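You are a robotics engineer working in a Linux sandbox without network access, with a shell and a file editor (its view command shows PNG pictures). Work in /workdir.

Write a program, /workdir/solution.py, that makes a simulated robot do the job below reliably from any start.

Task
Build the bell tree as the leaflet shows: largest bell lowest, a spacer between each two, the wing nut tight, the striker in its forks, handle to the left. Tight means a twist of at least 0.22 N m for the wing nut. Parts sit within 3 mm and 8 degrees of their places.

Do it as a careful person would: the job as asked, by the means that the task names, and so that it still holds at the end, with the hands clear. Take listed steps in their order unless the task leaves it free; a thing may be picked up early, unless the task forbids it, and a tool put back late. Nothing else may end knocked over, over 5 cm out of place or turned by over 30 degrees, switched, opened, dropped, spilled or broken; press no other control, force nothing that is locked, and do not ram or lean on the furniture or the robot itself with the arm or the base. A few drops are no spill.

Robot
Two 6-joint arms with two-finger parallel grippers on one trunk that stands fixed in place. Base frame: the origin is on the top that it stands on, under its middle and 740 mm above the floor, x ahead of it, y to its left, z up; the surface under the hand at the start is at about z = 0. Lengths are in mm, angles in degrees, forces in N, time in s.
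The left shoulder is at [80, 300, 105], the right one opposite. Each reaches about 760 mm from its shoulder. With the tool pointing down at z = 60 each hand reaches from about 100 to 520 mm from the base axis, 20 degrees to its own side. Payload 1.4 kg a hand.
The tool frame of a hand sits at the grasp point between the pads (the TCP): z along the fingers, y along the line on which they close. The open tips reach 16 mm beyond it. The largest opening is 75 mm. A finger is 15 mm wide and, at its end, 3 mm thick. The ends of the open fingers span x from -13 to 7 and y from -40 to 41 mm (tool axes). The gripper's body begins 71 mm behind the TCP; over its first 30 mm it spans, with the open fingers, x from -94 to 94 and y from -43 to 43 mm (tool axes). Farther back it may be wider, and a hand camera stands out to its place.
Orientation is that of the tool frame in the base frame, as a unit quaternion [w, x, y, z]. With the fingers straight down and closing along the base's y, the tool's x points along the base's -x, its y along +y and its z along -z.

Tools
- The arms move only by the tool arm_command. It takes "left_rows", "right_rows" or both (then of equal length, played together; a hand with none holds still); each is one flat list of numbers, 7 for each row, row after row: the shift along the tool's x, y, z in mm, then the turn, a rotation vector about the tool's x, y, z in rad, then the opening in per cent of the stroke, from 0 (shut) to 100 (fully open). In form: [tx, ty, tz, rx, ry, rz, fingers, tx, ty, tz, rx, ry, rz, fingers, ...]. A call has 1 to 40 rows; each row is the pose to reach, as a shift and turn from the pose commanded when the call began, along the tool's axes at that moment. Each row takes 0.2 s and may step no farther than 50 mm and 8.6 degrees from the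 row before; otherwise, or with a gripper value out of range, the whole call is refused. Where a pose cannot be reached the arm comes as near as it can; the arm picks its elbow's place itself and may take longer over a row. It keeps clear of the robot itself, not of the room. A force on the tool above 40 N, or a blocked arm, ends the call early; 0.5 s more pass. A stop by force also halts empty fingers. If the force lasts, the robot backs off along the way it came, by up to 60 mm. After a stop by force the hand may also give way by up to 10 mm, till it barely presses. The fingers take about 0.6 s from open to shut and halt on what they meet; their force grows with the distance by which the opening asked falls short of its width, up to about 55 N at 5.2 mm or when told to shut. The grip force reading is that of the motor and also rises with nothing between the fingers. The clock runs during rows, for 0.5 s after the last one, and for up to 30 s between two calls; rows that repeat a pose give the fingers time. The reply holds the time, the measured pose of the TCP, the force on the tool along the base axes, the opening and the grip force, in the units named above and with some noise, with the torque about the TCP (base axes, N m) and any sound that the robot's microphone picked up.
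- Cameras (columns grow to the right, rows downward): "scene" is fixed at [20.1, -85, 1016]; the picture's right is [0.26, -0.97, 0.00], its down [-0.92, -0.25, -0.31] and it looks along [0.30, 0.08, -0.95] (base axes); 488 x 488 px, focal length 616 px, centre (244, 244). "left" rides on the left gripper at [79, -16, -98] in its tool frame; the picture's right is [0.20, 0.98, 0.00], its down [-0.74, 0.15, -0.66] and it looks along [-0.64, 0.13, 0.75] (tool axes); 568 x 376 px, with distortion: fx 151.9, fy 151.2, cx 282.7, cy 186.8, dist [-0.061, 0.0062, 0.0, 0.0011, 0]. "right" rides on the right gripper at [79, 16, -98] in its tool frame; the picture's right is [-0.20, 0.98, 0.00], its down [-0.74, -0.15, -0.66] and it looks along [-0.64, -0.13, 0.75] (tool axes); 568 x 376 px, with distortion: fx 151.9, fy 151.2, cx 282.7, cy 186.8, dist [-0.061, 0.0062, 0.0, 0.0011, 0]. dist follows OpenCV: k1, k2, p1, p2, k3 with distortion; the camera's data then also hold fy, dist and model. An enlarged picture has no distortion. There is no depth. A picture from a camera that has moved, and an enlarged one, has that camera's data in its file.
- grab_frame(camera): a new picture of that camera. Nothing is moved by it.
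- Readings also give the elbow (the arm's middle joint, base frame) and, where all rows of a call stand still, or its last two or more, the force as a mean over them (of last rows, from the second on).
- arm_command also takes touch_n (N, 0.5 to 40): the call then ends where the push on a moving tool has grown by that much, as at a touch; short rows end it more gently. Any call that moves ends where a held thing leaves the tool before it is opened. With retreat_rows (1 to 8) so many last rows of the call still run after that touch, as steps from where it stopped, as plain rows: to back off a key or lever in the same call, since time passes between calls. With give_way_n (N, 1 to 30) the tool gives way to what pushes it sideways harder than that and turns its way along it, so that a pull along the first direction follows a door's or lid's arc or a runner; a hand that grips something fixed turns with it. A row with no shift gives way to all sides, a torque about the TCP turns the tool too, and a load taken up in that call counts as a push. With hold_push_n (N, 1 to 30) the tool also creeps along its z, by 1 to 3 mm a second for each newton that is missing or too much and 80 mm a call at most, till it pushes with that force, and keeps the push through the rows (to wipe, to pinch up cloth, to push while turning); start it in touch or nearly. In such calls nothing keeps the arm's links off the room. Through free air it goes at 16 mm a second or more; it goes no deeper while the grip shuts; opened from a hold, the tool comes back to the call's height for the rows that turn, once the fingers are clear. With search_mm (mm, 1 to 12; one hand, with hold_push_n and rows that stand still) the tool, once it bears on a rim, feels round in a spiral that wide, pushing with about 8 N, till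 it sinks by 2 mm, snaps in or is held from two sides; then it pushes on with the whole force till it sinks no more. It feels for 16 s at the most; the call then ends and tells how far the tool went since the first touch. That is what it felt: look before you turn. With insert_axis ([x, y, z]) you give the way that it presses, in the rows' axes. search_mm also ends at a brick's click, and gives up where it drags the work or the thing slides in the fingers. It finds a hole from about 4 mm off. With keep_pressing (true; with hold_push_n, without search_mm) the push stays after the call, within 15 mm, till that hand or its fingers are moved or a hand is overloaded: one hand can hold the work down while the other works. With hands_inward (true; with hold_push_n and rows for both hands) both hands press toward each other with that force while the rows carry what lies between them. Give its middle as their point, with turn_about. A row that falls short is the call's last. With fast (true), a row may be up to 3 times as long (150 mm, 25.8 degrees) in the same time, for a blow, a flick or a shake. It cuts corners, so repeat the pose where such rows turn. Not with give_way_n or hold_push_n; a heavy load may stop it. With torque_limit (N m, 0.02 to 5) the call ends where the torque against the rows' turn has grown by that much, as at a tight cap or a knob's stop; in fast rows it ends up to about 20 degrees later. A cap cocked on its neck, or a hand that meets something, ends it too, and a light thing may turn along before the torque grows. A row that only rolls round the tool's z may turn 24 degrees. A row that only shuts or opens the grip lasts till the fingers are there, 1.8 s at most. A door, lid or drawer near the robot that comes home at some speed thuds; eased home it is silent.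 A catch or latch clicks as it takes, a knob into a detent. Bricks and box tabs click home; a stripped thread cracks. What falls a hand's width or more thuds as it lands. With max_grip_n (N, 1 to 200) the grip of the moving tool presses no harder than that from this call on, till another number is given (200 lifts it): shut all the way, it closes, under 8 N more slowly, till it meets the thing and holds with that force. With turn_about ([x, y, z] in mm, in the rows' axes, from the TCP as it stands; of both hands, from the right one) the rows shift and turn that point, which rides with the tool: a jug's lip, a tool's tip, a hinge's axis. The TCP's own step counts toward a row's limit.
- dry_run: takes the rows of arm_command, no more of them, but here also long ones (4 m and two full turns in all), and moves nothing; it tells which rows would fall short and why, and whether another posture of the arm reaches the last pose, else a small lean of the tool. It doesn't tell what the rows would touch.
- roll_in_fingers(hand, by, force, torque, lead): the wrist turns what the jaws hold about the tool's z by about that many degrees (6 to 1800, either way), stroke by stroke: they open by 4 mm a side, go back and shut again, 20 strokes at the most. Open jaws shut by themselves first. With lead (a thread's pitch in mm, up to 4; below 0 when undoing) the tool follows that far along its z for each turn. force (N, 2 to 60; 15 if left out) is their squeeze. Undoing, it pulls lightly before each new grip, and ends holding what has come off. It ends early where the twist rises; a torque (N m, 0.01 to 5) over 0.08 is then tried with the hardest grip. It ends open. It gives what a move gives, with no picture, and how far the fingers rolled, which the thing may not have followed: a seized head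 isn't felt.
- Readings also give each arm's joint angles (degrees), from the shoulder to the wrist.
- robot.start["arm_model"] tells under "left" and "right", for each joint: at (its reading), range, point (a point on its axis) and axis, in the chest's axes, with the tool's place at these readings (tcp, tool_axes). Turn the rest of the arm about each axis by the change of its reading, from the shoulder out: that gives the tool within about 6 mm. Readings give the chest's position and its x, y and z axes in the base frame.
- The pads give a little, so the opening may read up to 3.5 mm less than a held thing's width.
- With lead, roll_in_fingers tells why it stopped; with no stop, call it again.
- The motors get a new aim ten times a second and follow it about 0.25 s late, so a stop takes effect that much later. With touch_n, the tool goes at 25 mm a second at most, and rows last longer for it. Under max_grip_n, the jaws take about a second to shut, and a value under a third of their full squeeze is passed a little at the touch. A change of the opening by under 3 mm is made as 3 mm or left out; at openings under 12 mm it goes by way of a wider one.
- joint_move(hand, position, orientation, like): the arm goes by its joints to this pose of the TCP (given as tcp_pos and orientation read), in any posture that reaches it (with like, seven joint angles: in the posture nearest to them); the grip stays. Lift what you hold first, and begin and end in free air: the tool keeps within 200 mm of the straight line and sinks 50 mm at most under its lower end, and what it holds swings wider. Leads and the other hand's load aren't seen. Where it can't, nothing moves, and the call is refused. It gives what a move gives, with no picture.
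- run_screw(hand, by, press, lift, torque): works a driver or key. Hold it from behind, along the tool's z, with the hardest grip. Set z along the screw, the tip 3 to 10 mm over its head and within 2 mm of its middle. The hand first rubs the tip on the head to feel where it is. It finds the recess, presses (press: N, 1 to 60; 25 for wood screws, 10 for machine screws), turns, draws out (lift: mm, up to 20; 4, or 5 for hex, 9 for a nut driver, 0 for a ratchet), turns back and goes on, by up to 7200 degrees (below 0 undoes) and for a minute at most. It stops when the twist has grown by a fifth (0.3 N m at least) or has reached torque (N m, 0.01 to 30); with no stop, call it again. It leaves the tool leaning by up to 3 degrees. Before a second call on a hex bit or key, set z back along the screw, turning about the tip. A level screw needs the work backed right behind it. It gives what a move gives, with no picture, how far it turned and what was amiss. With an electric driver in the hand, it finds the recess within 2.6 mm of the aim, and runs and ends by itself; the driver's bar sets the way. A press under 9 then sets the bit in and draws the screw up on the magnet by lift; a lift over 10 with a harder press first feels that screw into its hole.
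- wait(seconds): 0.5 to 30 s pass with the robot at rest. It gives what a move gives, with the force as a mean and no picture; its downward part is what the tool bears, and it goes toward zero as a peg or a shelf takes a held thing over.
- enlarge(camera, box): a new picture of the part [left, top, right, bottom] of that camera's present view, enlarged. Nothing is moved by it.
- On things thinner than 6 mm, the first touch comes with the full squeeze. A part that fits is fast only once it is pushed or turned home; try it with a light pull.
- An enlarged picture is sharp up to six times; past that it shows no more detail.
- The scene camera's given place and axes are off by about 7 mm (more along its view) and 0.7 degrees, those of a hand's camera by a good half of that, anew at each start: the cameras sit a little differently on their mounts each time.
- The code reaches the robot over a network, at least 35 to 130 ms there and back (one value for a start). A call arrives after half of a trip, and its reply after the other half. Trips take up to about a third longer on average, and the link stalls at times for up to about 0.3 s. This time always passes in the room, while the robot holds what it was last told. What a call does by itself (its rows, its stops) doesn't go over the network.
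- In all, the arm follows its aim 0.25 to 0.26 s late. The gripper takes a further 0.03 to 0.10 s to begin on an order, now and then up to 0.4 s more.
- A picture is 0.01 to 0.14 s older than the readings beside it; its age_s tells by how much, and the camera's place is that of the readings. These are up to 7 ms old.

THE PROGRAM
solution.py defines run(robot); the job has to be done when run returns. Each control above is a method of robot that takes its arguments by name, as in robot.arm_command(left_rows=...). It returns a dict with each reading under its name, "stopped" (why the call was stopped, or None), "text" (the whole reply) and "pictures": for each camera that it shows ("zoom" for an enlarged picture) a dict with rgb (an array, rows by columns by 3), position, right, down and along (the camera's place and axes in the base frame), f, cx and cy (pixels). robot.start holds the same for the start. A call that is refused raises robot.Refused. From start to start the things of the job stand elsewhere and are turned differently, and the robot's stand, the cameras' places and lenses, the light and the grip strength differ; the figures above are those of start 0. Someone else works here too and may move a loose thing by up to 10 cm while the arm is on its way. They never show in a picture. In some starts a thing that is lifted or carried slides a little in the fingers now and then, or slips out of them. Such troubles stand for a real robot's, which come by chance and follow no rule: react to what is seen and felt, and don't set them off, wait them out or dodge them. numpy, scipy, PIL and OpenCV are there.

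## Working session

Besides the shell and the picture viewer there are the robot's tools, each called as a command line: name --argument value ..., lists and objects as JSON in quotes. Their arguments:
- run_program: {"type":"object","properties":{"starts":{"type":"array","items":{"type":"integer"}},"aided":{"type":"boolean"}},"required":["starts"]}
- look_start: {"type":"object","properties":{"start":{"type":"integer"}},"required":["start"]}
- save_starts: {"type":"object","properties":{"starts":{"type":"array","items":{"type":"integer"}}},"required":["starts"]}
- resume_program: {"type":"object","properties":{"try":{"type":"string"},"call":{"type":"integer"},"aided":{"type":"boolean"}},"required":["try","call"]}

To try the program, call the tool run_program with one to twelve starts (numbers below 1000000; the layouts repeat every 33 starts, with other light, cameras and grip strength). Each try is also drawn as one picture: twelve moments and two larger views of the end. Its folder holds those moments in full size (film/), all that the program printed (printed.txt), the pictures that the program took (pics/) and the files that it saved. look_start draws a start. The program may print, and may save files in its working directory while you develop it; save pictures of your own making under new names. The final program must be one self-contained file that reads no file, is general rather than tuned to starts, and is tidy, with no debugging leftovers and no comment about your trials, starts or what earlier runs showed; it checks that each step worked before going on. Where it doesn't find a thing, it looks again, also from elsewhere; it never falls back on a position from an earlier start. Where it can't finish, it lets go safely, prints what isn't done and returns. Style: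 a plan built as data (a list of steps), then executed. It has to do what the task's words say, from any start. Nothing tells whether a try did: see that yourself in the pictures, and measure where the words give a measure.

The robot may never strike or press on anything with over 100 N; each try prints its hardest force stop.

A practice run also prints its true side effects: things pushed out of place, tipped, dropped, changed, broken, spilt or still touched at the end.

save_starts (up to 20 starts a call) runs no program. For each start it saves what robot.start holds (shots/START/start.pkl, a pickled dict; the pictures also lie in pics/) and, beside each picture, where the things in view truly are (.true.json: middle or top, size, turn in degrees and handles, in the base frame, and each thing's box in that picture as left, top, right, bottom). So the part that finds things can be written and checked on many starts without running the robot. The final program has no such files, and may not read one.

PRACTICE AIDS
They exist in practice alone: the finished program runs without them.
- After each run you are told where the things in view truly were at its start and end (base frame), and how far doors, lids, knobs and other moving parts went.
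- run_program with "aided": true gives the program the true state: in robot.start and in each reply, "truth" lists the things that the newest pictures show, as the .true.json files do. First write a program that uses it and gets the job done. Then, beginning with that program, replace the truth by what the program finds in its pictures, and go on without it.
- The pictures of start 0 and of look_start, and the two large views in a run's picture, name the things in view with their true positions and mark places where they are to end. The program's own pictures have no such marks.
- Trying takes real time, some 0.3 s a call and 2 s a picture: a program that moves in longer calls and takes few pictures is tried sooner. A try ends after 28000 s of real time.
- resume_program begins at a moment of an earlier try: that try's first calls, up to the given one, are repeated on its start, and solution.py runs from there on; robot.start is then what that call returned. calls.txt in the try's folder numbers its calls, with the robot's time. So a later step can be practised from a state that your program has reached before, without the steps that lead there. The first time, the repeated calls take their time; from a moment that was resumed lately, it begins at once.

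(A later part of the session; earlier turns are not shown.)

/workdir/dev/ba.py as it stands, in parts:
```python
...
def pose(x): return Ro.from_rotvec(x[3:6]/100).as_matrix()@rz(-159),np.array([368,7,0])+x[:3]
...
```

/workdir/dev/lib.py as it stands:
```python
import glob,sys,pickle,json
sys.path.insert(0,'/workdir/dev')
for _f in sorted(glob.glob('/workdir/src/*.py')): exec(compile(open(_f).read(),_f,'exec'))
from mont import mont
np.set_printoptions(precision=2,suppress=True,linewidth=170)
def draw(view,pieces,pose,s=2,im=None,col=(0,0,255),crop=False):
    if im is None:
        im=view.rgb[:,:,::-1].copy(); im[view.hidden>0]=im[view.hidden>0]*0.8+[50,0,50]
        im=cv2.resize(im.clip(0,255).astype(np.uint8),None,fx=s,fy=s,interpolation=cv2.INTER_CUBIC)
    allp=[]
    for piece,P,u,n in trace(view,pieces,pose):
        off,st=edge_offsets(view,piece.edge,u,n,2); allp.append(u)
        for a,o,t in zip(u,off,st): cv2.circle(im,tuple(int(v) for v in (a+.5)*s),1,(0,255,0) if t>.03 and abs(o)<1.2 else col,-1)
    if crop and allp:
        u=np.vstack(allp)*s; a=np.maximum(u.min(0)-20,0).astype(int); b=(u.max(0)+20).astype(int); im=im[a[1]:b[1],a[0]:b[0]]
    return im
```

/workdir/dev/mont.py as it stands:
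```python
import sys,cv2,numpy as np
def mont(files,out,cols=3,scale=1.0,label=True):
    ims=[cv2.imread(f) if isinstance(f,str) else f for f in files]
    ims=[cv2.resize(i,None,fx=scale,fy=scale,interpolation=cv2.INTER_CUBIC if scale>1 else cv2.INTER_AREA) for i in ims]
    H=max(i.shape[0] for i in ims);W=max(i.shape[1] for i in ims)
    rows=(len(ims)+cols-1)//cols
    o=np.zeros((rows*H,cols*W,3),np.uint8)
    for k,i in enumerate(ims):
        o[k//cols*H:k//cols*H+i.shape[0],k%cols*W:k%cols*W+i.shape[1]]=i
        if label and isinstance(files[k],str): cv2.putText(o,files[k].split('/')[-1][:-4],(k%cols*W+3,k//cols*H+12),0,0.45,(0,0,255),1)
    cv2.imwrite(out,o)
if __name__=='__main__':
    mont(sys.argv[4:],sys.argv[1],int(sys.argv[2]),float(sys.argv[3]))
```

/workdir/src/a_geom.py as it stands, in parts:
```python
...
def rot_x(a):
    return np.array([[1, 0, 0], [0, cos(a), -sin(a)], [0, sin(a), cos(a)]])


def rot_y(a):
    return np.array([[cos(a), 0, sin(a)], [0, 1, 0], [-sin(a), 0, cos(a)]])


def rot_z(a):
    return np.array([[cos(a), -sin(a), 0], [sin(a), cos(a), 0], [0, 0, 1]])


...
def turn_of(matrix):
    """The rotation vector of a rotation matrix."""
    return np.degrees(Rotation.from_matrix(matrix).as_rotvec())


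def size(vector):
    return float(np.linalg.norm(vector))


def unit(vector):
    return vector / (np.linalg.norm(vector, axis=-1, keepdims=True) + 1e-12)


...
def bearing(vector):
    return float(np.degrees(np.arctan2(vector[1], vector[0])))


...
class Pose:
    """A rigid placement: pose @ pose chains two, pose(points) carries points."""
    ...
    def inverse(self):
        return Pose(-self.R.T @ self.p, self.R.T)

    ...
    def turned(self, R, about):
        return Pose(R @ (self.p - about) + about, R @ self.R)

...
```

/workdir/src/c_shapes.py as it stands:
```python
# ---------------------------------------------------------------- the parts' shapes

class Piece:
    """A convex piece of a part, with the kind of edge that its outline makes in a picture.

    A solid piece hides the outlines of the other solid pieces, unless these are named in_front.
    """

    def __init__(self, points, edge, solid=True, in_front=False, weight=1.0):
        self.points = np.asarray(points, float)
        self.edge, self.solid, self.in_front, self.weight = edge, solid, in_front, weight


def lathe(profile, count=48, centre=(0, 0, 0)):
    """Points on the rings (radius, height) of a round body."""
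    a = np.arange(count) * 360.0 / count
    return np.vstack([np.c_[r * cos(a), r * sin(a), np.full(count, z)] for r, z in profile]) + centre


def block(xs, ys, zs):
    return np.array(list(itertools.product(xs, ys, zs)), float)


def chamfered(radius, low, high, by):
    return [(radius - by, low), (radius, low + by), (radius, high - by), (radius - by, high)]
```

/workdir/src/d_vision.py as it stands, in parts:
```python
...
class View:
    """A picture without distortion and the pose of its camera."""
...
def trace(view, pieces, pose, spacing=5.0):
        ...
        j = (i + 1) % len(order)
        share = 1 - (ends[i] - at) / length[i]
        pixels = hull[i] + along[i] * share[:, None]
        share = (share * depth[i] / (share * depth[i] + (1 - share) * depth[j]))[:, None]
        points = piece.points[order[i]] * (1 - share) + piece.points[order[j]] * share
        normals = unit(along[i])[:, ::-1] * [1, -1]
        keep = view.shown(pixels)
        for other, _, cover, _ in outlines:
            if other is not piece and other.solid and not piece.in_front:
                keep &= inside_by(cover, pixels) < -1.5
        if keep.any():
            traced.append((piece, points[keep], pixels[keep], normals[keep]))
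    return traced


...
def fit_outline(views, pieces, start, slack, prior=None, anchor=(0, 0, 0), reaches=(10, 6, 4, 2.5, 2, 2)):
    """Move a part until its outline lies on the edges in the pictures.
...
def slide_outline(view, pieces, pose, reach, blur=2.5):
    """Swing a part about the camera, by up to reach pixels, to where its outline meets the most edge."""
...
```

View /workdir/dev/m.png

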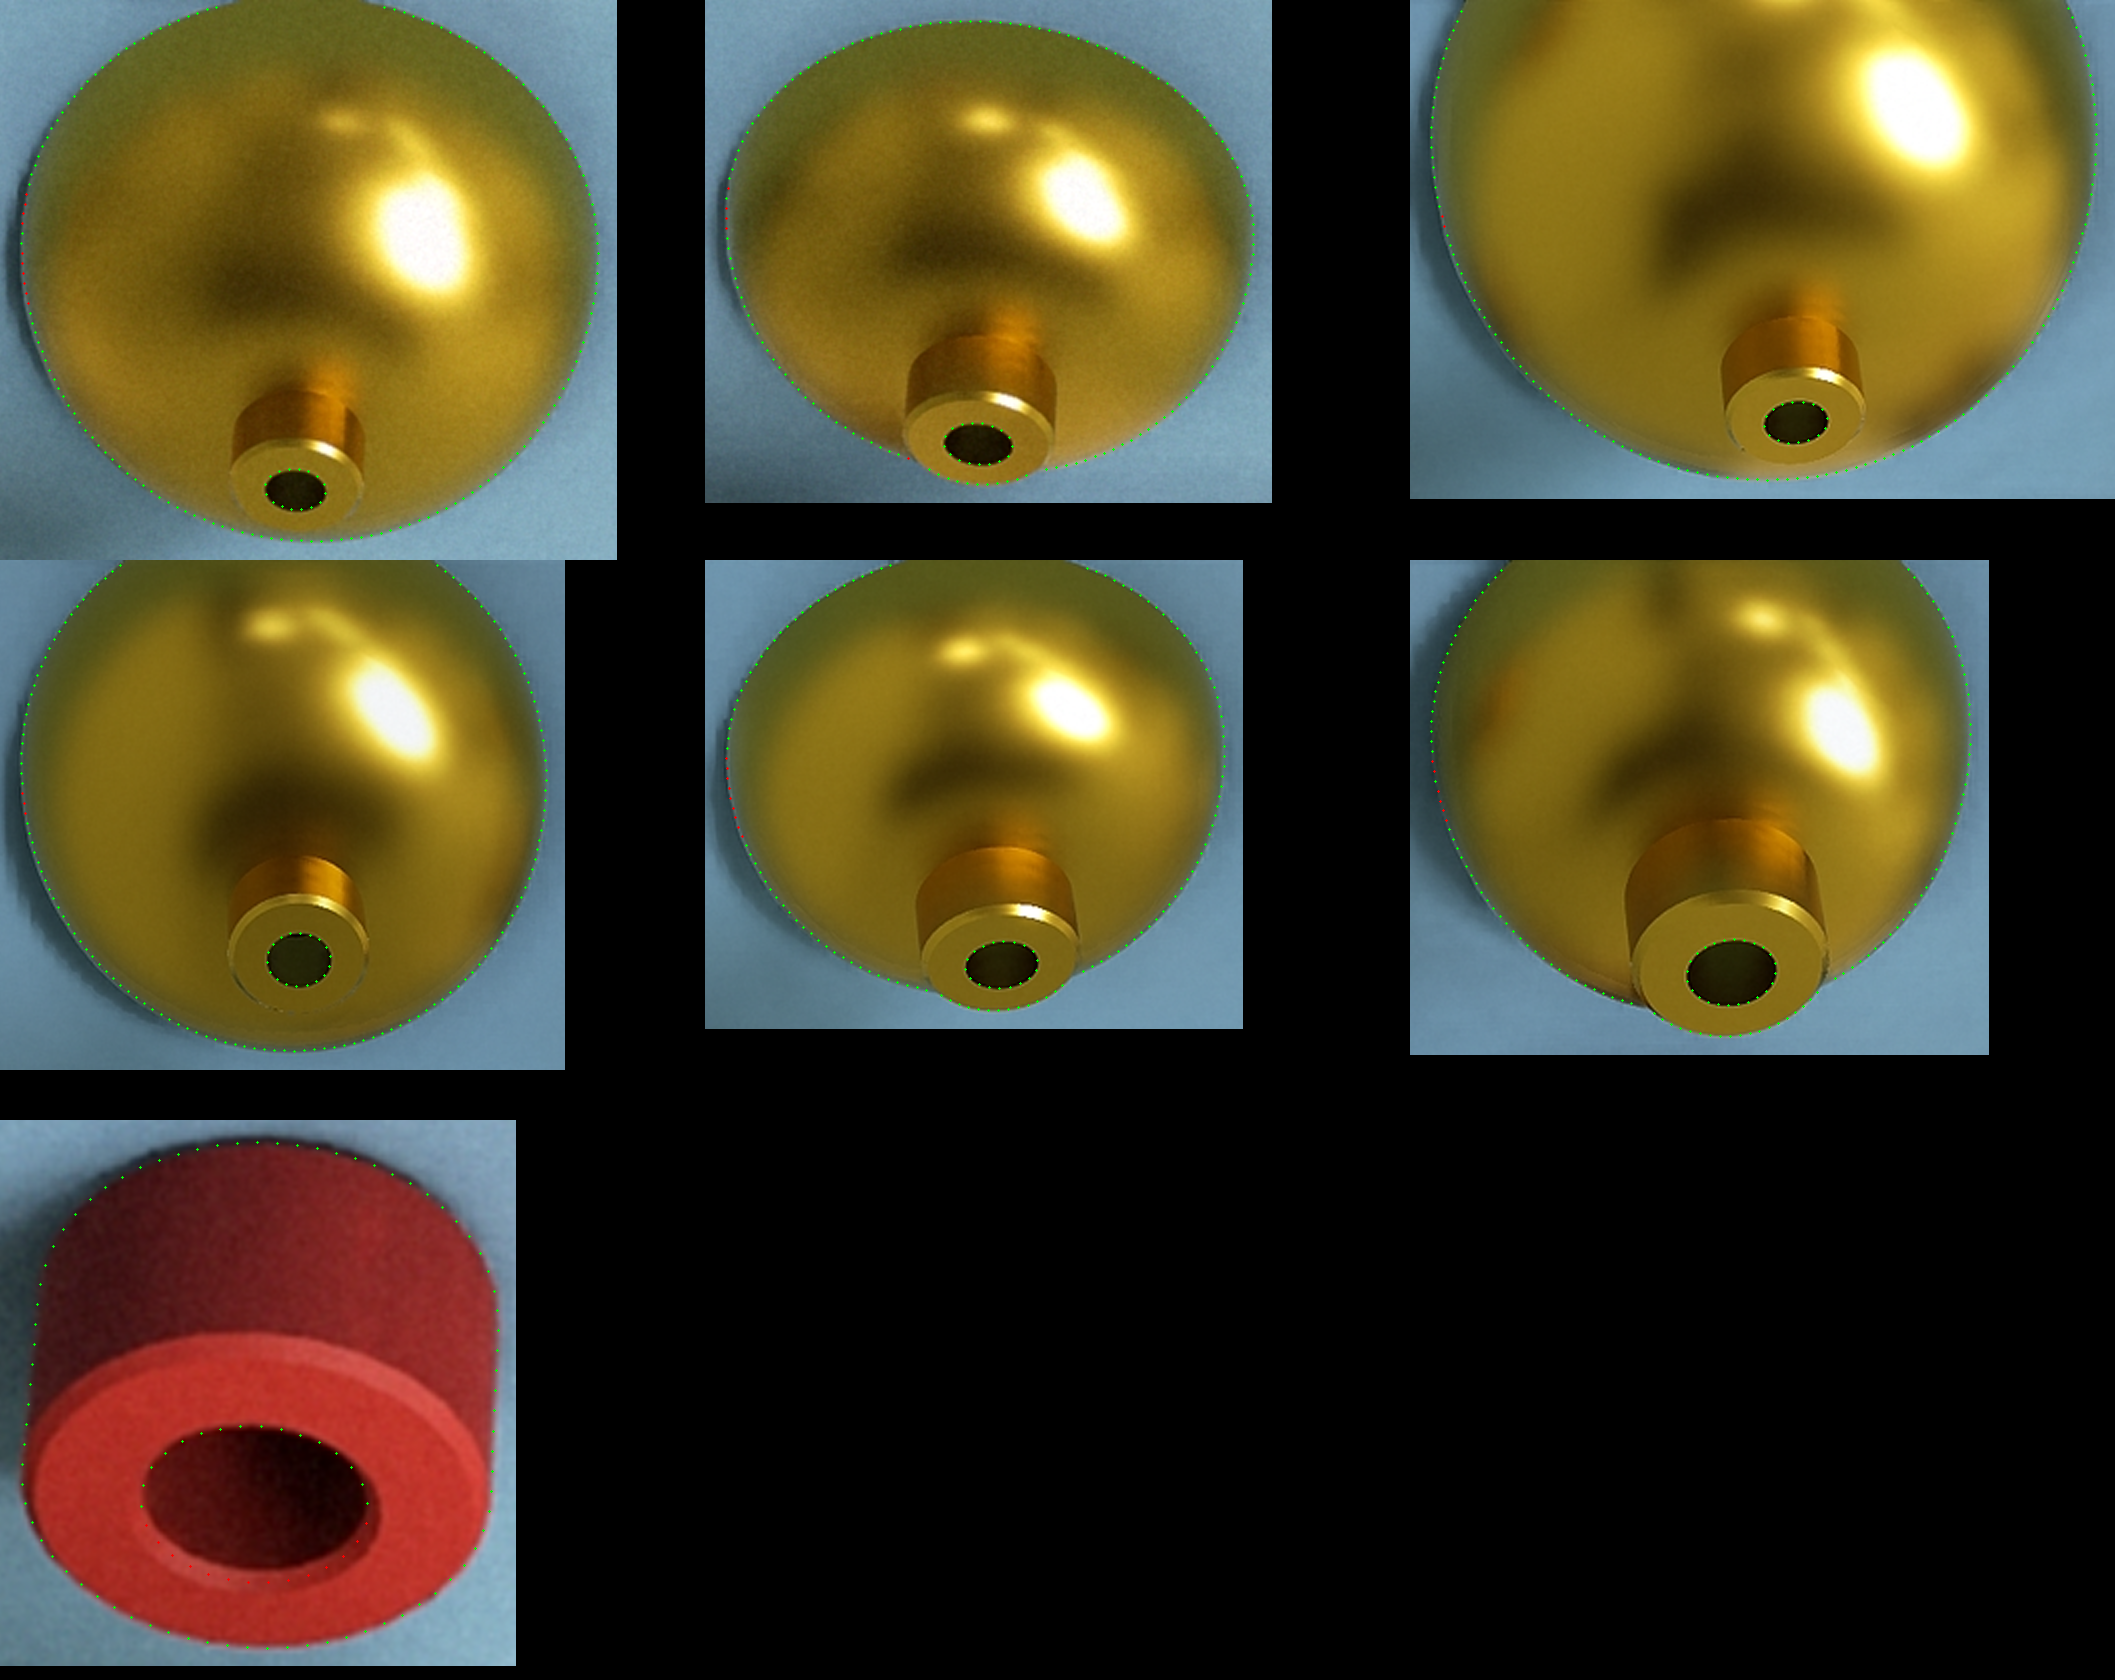

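```bash
cd /workdir; python3 - <<'E'
s=open('src/c_shapes.py').read()
s=s.replace('''    A solid piece hides the outlines of the other solid pieces, unless these are named in_front.
    """

    def __init__(self, points, edge, solid=True, in_front=False, weight=1.0):
        self.points = np.asarray(points, float)
        self.edge, self.solid, self.in_front, self.weight = edge, solid, in_front, weight
''','''    A piece hides the outlines of the other pieces of its layer and of the layers below.
    """

    def __init__(self, points, edge, layer=0, weight=1.0):
        self.points = np.asarray(points, float)
        self.edge, self.layer, self.weight = edge, layer, weight
''')
s+='''BELL_WIDTHS = (96, 88, 80, 72, 64, 56)
BOSS_HEIGHT, BOSS_RADIUS, BELL_BORE_LENGTH, BORE_RADIUS = 9.0, 10.0, 11.0, 4.5
SPACER_HEIGHT, SPACER_RADIUS = 10.0, 9.5
PLATE = np.array([85.0, 68.5, 14.0])
ROD = np.array([0.0, 13.5, 0.0])
ROD_TOP, THREAD_FOOT, SLEEVE_TOP = 178.0, 166.0, 50.0
FORK_X, FORK_Y, FORK_FLOOR, FORK_TOP = 35.0, -52.5, 24.0, 36.0


def bell_height(width):
    return 11.0 + width / 4


def bell_shape(width):
    """A bell, with the origin at the middle of its rim."""
    top, t = bell_height(width), np.linspace(0, 85, 18)
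    dome = np.c_[width / 2 * cos(t) ** 0.57, (top - BOSS_HEIGHT) * sin(t) ** 1.25]
    return [Piece(lathe(dome, 72), 'gold'),
            Piece(lathe(chamfered(BOSS_RADIUS, top - BOSS_HEIGHT - 1, top, 0.8)), 'gold'),
            Piece(lathe([(BORE_RADIUS, top)]), 'dark', layer=1)]


def spacer_shape():
    return [Piece(lathe(chamfered(SPACER_RADIUS, 0, SPACER_HEIGHT, 0.7)), 'red')]


def plate_points():
    ball = unit(block(*[(-1, 0, 1)] * 3)) * 1.5
    x, y, z = PLATE - 1.5
    return (block((-x, x), (-y, y), (1.5, z))[:, None] + ball).reshape(-1, 3)


def fork_pieces():
    pieces = []
    for x in (-FORK_X, FORK_X):
        xs = (x - 4, x + 4)
        pieces.append(block(xs, (FORK_Y - 9, FORK_Y + 9), (PLATE[2], FORK_FLOOR)))
        for s in (-1, 1):
            pieces.append(np.vstack([block(xs, (FORK_Y + 4 * s, FORK_Y + 9 * s), (FORK_FLOOR - 1, FORK_TOP - 4)),
                                     block(xs, (FORK_Y + 7 * s, FORK_Y + 9 * s), (FORK_TOP,))]))
    return [Piece(points, 'bright', layer=1, weight=0.5) for points in pieces]


def rod_piece(low):
    return Piece(lathe([(4, low), (4, ROD_TOP - 1.3), (2.7, ROD_TOP)], 48, ROD), 'any', layer=9)


def stand_shape():
    return [Piece(plate_points(), 'dark'), *fork_pieces(),
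            Piece(lathe([(18, 18)], 72, ROD), 'bright', layer=1),
            Piece(lathe([(9, 18), (9, SLEEVE_TOP)], 48, ROD), 'any', layer=2, weight=0.5),
            rod_piece(SLEEVE_TOP)]


'''
open('src/c_shapes.py','w').write(s)
s=open('src/d_vision.py').read()
s=s.replace("if other is not piece and other.solid and not piece.in_front:","if other is not piece and other.layer >= piece.layer:")
open('src/d_vision.py','w').write(s)
E
cat > src/b_kin.py <<'E'
# ---------------------------------------------------------------- the arms' kinematics

SIDE = {'left': 1.0, 'right': -1.0}
JOINT_LOW = np.array([-148.0, -88.0, 28.0, -88.0, 2.0, -118.0])
JOINT_HIGH = np.array([173.0, 118.0, 175.0, 88.0, 178.0, 118.0])
UPPER_ARM, FOREARM, WRIST_DROP = 264.0, np.array([245.0, 0.0, 60.0]), 74.0
WRIST_IN_TOOL = np.array([-44.0, 0.0, -166.3])
TIP = np.array([0.0, 0.0, 16.0])


def arm_base(hand):
    return np.array([60.0, 300.0 * SIDE[hand], 105.0])


def arm_chain(hand, q):
    """The shoulder, the elbow, the wrist's first joint and the wrist's middle, and the tool's pose."""
    s = SIDE[hand]
    R = rot_z(-s * q[0])
    points = [arm_base(hand) + R @ (20 * X)]
    for angle, link in ((q[1], UPPER_ARM * Z), (q[2] - 90, FOREARM), (q[3] - 90, -WRIST_DROP * Z)):
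        R = R @ rot_y(angle)
        points.append(points[-1] + R @ link)
    R = R @ rot_x(s * (q[4] - 90)) @ rot_z(s * q[5]) @ DOWN
    return points, Pose(points[-1] - R @ WRIST_IN_TOOL, R)


def tool_pose(hand, q):
    return arm_chain(hand, q)[1]


def joints_for(hand, pose):
    """The joint angles that give a tool pose, or None where it lies too far off."""
    s = SIDE[hand]
    wrist = pose(WRIST_IN_TOOL) - arm_base(hand)
    heading = bearing(wrist)
    M = rot_z(-heading) @ pose.R @ DOWN
    pitch, roll = bearing([M[2, 2], M[0, 2]]), bearing([M[1, 1], M[1, 0]])
    sideways = -np.degrees(np.arcsin(np.clip(M[1, 2], -1, 1)))
    reach = np.array([size(wrist[:2]) - 20 + WRIST_DROP * sin(pitch), wrist[2] + WRIST_DROP * cos(pitch)])
    bend = (UPPER_ARM ** 2 + size(reach) ** 2 - size(FOREARM) ** 2) / (2 * UPPER_ARM * size(reach))
    if abs(bend) > 1:
        return None
    shoulder = 90 - bearing(reach) - np.degrees(np.arccos(bend))
    forearm = bearing(FOREARM[::2]) - bearing(reach - UPPER_ARM * np.array([sin(shoulder), cos(shoulder)]))
    return np.array([-s * heading, shoulder, forearm - shoulder + 90, pitch - forearm + 90, 90 + s * sideways, s * roll])


def joint_room(q):
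    """How far the joints are from their nearest end."""
    return -99.0 if q is None else float(min((q - JOINT_LOW).min(), (JOINT_HIGH - q).min()))


E
cat > dev/cal.py <<'E'
from lib import *
log=pickle.load(open('runs/009_start0/log.pkl','rb'))
T=Pose([368,7,0],rot_z(-159)); S=stand_shape(); out=[];ims=[]
for i,l in enumerate(log):
    if l['tag']!='stand': continue
    v,w=View(l['pic']),View(log[i+1]['pic']); w.pose=v.pose
    best=None
    for rz_ in (-4,0,4):
        p=slide_outline(v,S[:1],T.turned(rot_z(rz_),T.p),36,3)
        f=fit_outline([v],S[:-1],p,[15,15,15,3,3,3],anchor=(0,0,150),reaches=(12,8,6,4,3,2))
        if best is None or f.count>best.count: best=f
    f0=best
    f=fit_outline([v,w],S,best.pose,[15,15,15,3,3,3],anchor=(0,0,150),reaches=(8,6,4,3,2,2,2))
    tip=f.pose(ROD+[0,0,178])
    print(i,l['h'],l['q'],'tip',tip-T(ROD+[0,0,178]),'d0',f0.pose(ROD+[0,0,178])-tip,'rot',turn_of(f.pose.R@T.R.T),'sup %.2f %d'%(f.support,f.count))
    out.append(dict(h=l['h'],q=l['q'],read=Pose(*l['pose']),seen=v.pose.inverse()@f.pose,cam=v.pose,sup=f.support,e=l['e']))
    ims+=[draw(v,S,f.pose,1),draw(w,S,f.pose,1)]
pickle.dump([{k:((v.p,v.R) if isinstance(v,Pose) else v) for k,v in o.items()} for o in out],open('dev/cal.pkl','wb'))
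mont(ims[:6]+ims[-6:],'dev/m.png',4,0.8)
E
time python3 dev/cal.py
```

```text
19 left [ 31.2 -12.3 116.   45.6  78.1 -19.7] tip [ 5.04 -8.5  16.38] d0 [-0.59  0.87  1.14] rot [-3.71 -0.76  2.43] sup 0.90 245
21 left [ 25.9 -17.8 113.2  57.2  76.1 -25. ] tip [ 9.63 -6.52 18.08] d0 [-0.25  0.44  0.87] rot [-3.26 -1.12  3.04] sup 0.90 236
23 left [50.4  3.9 79.7 79.2 97.3 24. ] tip [  5.11 -10.54   8.13] d0 [0.43 0.26 0.54] rot [-4.58 -0.74  3.63] sup 0.95 291
25 left [ 79.2  -0.4  96.3  64.7 129.7  63.1] tip [-9.05 -8.66  2.16] d0 [-0.5  -3.48 -0.06] rot [-6.42  0.85  3.66] sup 0.82 210
27 left [ 42.9  24.7  44.8  81.1  78.4 -20.5] tip [ -2.67 -15.42   8.  ] d0 [ 0.8  -0.11  0.49] rot [-4.4  -0.41  2.76] sup 0.95 399
29 left [ 32.4 -18.8 115.3  45.2  78.3 -14.2] tip [ 5.42 -7.74 20.45] d0 [-0.16 -0.37 -0.17] rot [-3.75 -0.42  2.32] sup 0.89 251
31 left [ 17.8  15.1  80.7  79.5  65.  -79.1] tip [ 7.16 -8.99  5.15] d0 [-0.79 -0.11  0.34] rot [-1.95 -1.53  3.47] sup 0.91 231
33 left [ 50.2 -20.5 103.8  66.1  94.3   7.7] tip [  5.38 -12.61  15.59] d0 [-0.15  0.04  0.59] rot [-4.67 -0.08  2.98] sup 0.92 275
35 left [63.3 15.4 80.5 81.3 95.  66. ] tip [-3.15 -1.09  2.56] d0 [-0.12 -0.26 -1.22] rot [-4.56  0.45  3.67] sup 0.93 229
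37 left [ 10.3  -1.7  95.1  71.5  50.8 -69.7] tip [ 8.1  -7.3  10.21] d0 [-0.35  0.93  1.27] rot [-1.63 -1.15  2.81] sup 0.94 234
39 left [ 10.7  11.1  79.5  80.6  48.7 -77.1] tip [ 7.45 -7.94  6.86] d0 [-0.37  0.25  1.05] rot [-1.83 -1.14  2.9 ] sup 0.89 235
41 left [ 23.9  -3.1  91.4  63.4  59.8 -43.7] tip [  3.15 -12.01  14.2 ] d0 [-0.19 -0.08  0.09] rot [-2.61 -0.7   2.27] sup 0.94 266
43 left [ 51.8  10.5  61.6  79.1 109.   31.8] tip [  3.59 -18.33   9.46] d0 [ 0.92  1.35 -0.56] rot [-5.46 -0.75  2.97] sup 0.91 343
45 left [ 33.   22.3  75.6  81.6  89.2 -68.9] tip [ 2.58 -6.99  3.57] d0 [ 0.23 -0.43  0.46] rot [-2.62 -2.09  3.94] sup 0.74 205
47 left [ 56.4 -14.1 103.8  49.9 104.1  15.6] tip [ -0.35 -13.4   15.67] d0 [-0.2  -1.04  0.2 ] rot [-5.52  0.42  2.45] sup 0.89 277
49 left [ 14.8  -9.3  99.7  69.   59.  -56.6] tip [ 9.45 -7.9  12.6 ] d0 [-0.76  0.63  1.24] rot [-2.13 -1.11  2.98] sup 0.91 234
51 right [45.3  8.9 91.3 73.5 89.2 -6. ] tip [-2.7  -4.73 10.33] d0 [-0.41  1.18  0.11] rot [ 1.   -1.02  0.15] sup 0.87 247
53 right [ 63.7 -18.2 105.5  56.7 116.7  31. ] tip [-4.17 -3.09  9.98] d0 [-0.31  0.39  0.37] rot [ 1.7  -0.54 -0.34] sup 0.93 259
55 right [ 27.   -1.7  98.   62.2  69.1 -42.9] tip [  6.5  -14.61  12.36] d0 [-2.65  1.83 -2.67] rot [-0.12  1.76  0.16] sup 0.47 129
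57 right [ 35.5 -19.2 100.9  69.9  87.   -5.9] tip [-1.92 -3.86  9.73] d0 [-1.2   3.12 -3.19] rot [ 0.24 -0.15 -0.11] sup 0.88 274
59 right [ 58.3 -19.2 119.9  39.  106.8  18.8] tip [-4.36 -5.33  9.68] d0 [ 0.02 -0.07  0.05] rot [ 1.49 -0.56 -0.58] sup 0.89 255
61 right [ 65.6   6.1  92.1  74.1 102.2  58. ] tip [-5.34 -0.84 11.67] d0 [-0.76  0.9   1.05] rot [ 1.24 -1.25 -0.15] sup 0.93 237
63 right [ 57.3 -14.4 101.4  58.4 110.5  26.9] tip [-2.39 -4.73 10.21] d0 [-0.56  0.05  0.07] rot [ 1.3  -0.36 -0.6 ] sup 0.94 274
65 right [ 27.7  10.9  69.5  70.9  63.3 -39.6] tip [-3.53  1.54  4.44] d0 [ 0.5  -0.77 -1.23] rot [-1.58 -1.41 -0.38] sup 0.61 205
67 right [ 59.2  -7.8  96.7  64.9 106.4  31. ] tip [-3.97 -3.29 11.24] d0 [-0.77  0.39  0.28] rot [ 1.26 -0.44 -0.24] sup 0.95 270
69 right [ 32.   14.1  68.6  72.9  57.  -50.7] tip [ 0.41 -5.8   4.79] d0 [-0.34  5.79 -0.69] rot [-0.02 -0.64 -0.2 ] sup 0.66 222
71 right [ 41.4 -19.1 102.9  60.3  87.4  -4.1] tip [-1.5  -4.04  6.6 ] d0 [-1.31  1.13  0.04] rot [ 1.16 -0.6   0.05] sup 0.92 269
73 right [ 31.9   7.1  76.9  68.5  61.4 -42.8] tip [ 0.13 -5.17  2.21] d0 [-0.33  2.14  0.69] rot [ 0.8  -1.03 -0.08] sup 0.57 189
75 right [46.8 -5.1 99.9 69.2 91.1  5.2] tip [-3.3  -3.94  9.85] d0 [-0.41  0.5   1.5 ] rot [ 1.06 -1.23 -0.02] sup 0.91 235
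77 right [ 15.9   8.7  88.4  73.3  50.8 -74.9] tip [  9.85 -14.59   3.66] d0 [-1.64  0.48 -0.19] rot [0.35 1.66 0.75] sup 0.63 164
79 right [ 36.6 -15.1 112.4  51.   86.3  -6.2] tip [-3.47 -4.33  7.44] d0 [-1.39  3.44 -0.44] rot [ 1.21 -1.03  0.04] sup 0.86 230
81 right [ 48.   -8.5 104.2  57.3  95.8  11.4] tip [-3.85 -3.55  8.72] d0 [-0.39 -0.23  1.48] rot [ 1.12 -1.08 -0.25] sup 0.92 251
real	0m22.682s
user	0m21.285s
sys	0m1.468s
```

```bash
cd /workdir && ls -la . dev src runs && cat src/a_geom.py src/b_kin.py
```

```text
.:
total 40
drwxr-xr-x  8 agent agent 4096 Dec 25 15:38 .
drwxr-xr-x 22 root  root  4096 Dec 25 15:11 ..
drwxr-xr-x  3 agent agent 4096 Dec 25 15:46 dev
drwxr-xr-x  2 agent agent 4096 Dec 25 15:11 pics
drwxr-xr-x  9 agent agent 4096 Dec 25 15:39 runs
drwxr-xr-x 35 agent agent 4096 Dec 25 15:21 shots
-rw-r--r--  1 agent agent 2812 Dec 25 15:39 solution.py
drwxr-xr-x  2 agent agent 4096 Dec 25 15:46 src
drwxr-xr-x  3 agent agent 4096 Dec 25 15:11 start0

dev:
total 14064
drwxr-xr-x 3 agent agent    4096 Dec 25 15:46 .
drwxr-xr-x 8 agent agent    4096 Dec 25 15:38 ..
drwxr-xr-x 2 agent agent    4096 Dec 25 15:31 __pycache__
-rw-r--r-- 1 agent agent     569 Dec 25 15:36 ba.pkl
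-rw-r--r-- 1 agent agent    4436 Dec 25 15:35 ba.py
-rw-r--r-- 1 agent agent    2446 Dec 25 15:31 base.py
-rw-r--r-- 1 agent agent   21847 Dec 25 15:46 cal.pkl
-rw-r--r-- 1 agent agent    1126 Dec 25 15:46 cal.py
-rw-r--r-- 1 agent agent    2108 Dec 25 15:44 dims.py
-rw-r--r-- 1 agent agent     940 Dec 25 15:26 fitkin.py
-rw-r--r-- 1 agent agent    1705 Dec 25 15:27 kin.py
-rw-r--r-- 1 agent agent     928 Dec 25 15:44 lib.py
-rw-r--r-- 1 agent agent 2428814 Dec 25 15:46 m.png
-rw-r--r-- 1 agent agent     765 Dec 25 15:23 mont.py
-rw-r--r-- 1 agent agent    1342 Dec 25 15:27 reach.py
-rw-r--r-- 1 agent agent    1280 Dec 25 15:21 survey.py
-rw-r--r-- 1 agent agent 4272106 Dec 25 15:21 sv0.png
-rw-r--r-- 1 agent agent 4335194 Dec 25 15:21 sv1.png
-rw-r--r-- 1 agent agent 3275504 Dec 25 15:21 sv2.png

runs:
total 36
drwxr-xr-x 9 agent agent 4096 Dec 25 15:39 .
drwxr-xr-x 8 agent agent 4096 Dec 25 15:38 ..
drwxr-xr-x 3 agent agent 4096 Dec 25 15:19 002_start1
drwxr-xr-x 4 agent agent 4096 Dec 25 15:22 004_start0
drwxr-xr-x 4 agent agent 4096 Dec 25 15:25 005_start2
drwxr-xr-x 4 agent agent 4096 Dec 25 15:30 006_start0
drwxr-xr-x 4 agent agent 4096 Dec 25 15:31 007_start0
drwxr-xr-x 4 agent agent 4096 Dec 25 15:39 008_start0
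drwxr-xr-x 4 agent agent 4096 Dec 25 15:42 009_start0

src:
total 32
drwxr-xr-x 2 agent agent  4096 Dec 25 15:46 .
drwxr-xr-x 8 agent agent  4096 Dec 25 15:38 ..
-rw-r--r-- 1 agent agent  2689 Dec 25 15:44 a_geom.py
-rw-r--r-- 1 agent agent  2164 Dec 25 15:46 b_kin.py
-rw-r--r-- 1 agent agent  2935 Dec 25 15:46 c_shapes.py
-rw-r--r-- 1 agent agent 10393 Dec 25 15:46 d_vision.py
import itertools

import cv2
import numpy as np
from scipy.optimize import least_squares
from scipy.spatial.transform import Rotation

# Lengths are in mm and angles in degrees.

# ---------------------------------------------------------------- geometry

X, Y, Z = np.eye(3)
DOWN = np.diag([-1.0, 1.0, -1.0])


def cos(angle):
    return np.cos(np.radians(angle))


def sin(angle):
    return np.sin(np.radians(angle))


def rot_x(a):
    return np.array([[1, 0, 0], [0, cos(a), -sin(a)], [0, sin(a), cos(a)]])


def rot_y(a):
    return np.array([[cos(a), 0, sin(a)], [0, 1, 0], [-sin(a), 0, cos(a)]])


def rot_z(a):
    return np.array([[cos(a), -sin(a), 0], [sin(a), cos(a), 0], [0, 0, 1]])


def turn(vector):
    """The rotation matrix of a rotation vector."""
    return cv2.Rodrigues(np.radians(np.asarray(vector, float)))[0]


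def turn_of(matrix):
    """The rotation vector of a rotation matrix."""
    return np.degrees(Rotation.from_matrix(matrix).as_rotvec())


def size(vector):
    return float(np.linalg.norm(vector))


def unit(vector):
    return vector / (np.linalg.norm(vector, axis=-1, keepdims=True) + 1e-12)


def angle_between(a, b):
    return float(np.degrees(np.arctan2(size(np.cross(a, b)), np.dot(a, b))))


def swing(a, b):
    """The least rotation that takes the direction a to the direction b."""
    return turn(unit(np.cross(a, b)) * angle_between(a, b))


def bearing(vector):
    return float(np.degrees(np.arctan2(vector[1], vector[0])))


def wrap(angle, period=360.0):
    return (angle + period / 2) % period - period / 2


def aim(heading, lean):
    """The tool's axes with the fingers leaning from straight down towards a heading."""
    return rot_z(heading) @ rot_y(-lean) @ DOWN


class Pose:
    """A rigid placement: pose @ pose chains two, pose(points) carries points."""

    def __init__(self, p=(0, 0, 0), R=None):
        self.p = np.array(p, float)
        self.R = np.eye(3) if R is None else np.array(R, float)

    def __call__(self, points):
        return np.asarray(points, float) @ self.R.T + self.p

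    def __matmul__(self, other):
        return Pose(self(other.p), self.R @ other.R)

    def inverse(self):
        return Pose(-self.R.T @ self.p, self.R.T)

    def shifted(self, by):
        return Pose(self.p + by, self.R)

    def turned(self, R, about):
        return Pose(R @ (self.p - about) + about, R @ self.R)

    def towards(self, other, share):
        return Pose(self.p + (other.p - self.p) * share, turn(turn_of(other.R @ self.R.T) * share) @ self.R)

    @property
    def yaw(self):
        return bearing(self.R[:, 0])

    @property
    def tilt(self):
        return angle_between(self.R[:, 2], Z)


# ---------------------------------------------------------------- the arms' kinematics

SIDE = {'left': 1.0, 'right': -1.0}
JOINT_LOW = np.array([-148.0, -88.0, 28.0, -88.0, 2.0, -118.0])
JOINT_HIGH = np.array([173.0, 118.0, 175.0, 88.0, 178.0, 118.0])
UPPER_ARM, FOREARM, WRIST_DROP = 264.0, np.array([245.0, 0.0, 60.0]), 74.0
WRIST_IN_TOOL = np.array([-44.0, 0.0, -166.3])
TIP = np.array([0.0, 0.0, 16.0])


def arm_base(hand):
    return np.array([60.0, 300.0 * SIDE[hand], 105.0])


def arm_chain(hand, q):
    """The shoulder, the elbow, the wrist's first joint and the wrist's middle, and the tool's pose."""
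    s = SIDE[hand]
    R = rot_z(-s * q[0])
    points = [arm_base(hand) + R @ (20 * X)]
    for angle, link in ((q[1], UPPER_ARM * Z), (q[2] - 90, FOREARM), (q[3] - 90, -WRIST_DROP * Z)):
        R = R @ rot_y(angle)
        points.append(points[-1] + R @ link)
    R = R @ rot_x(s * (q[4] - 90)) @ rot_z(s * q[5]) @ DOWN
    return points, Pose(points[-1] - R @ WRIST_IN_TOOL, R)


def tool_pose(hand, q):
    return arm_chain(hand, q)[1]


def joints_for(hand, pose):
    """The joint angles that give a tool pose, or None where it lies too far off."""
    s = SIDE[hand]
    wrist = pose(WRIST_IN_TOOL) - arm_base(hand)
    heading = bearing(wrist)
    M = rot_z(-heading) @ pose.R @ DOWN
    pitch, roll = bearing([M[2, 2], M[0, 2]]), bearing([M[1, 1], M[1, 0]])
    sideways = -np.degrees(np.arcsin(np.clip(M[1, 2], -1, 1)))
    reach = np.array([size(wrist[:2]) - 20 + WRIST_DROP * sin(pitch), wrist[2] + WRIST_DROP * cos(pitch)])
    bend = (UPPER_ARM ** 2 + size(reach) ** 2 - size(FOREARM) ** 2) / (2 * UPPER_ARM * size(reach))
    if abs(bend) > 1:
        return None
    shoulder = 90 - bearing(reach) - np.degrees(np.arccos(bend))
    forearm = bearing(FOREARM[::2]) - bearing(reach - UPPER_ARM * np.array([sin(shoulder), cos(shoulder)]))
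    return np.array([-s * heading, shoulder, forearm - shoulder + 90, pitch - forearm + 90, 90 + s * sideways, s * roll])


def joint_room(q):
    """How far the joints are from their nearest end."""
    return -99.0 if q is None else float(min((q - JOINT_LOW).min(), (JOINT_HIGH - q).min()))
```

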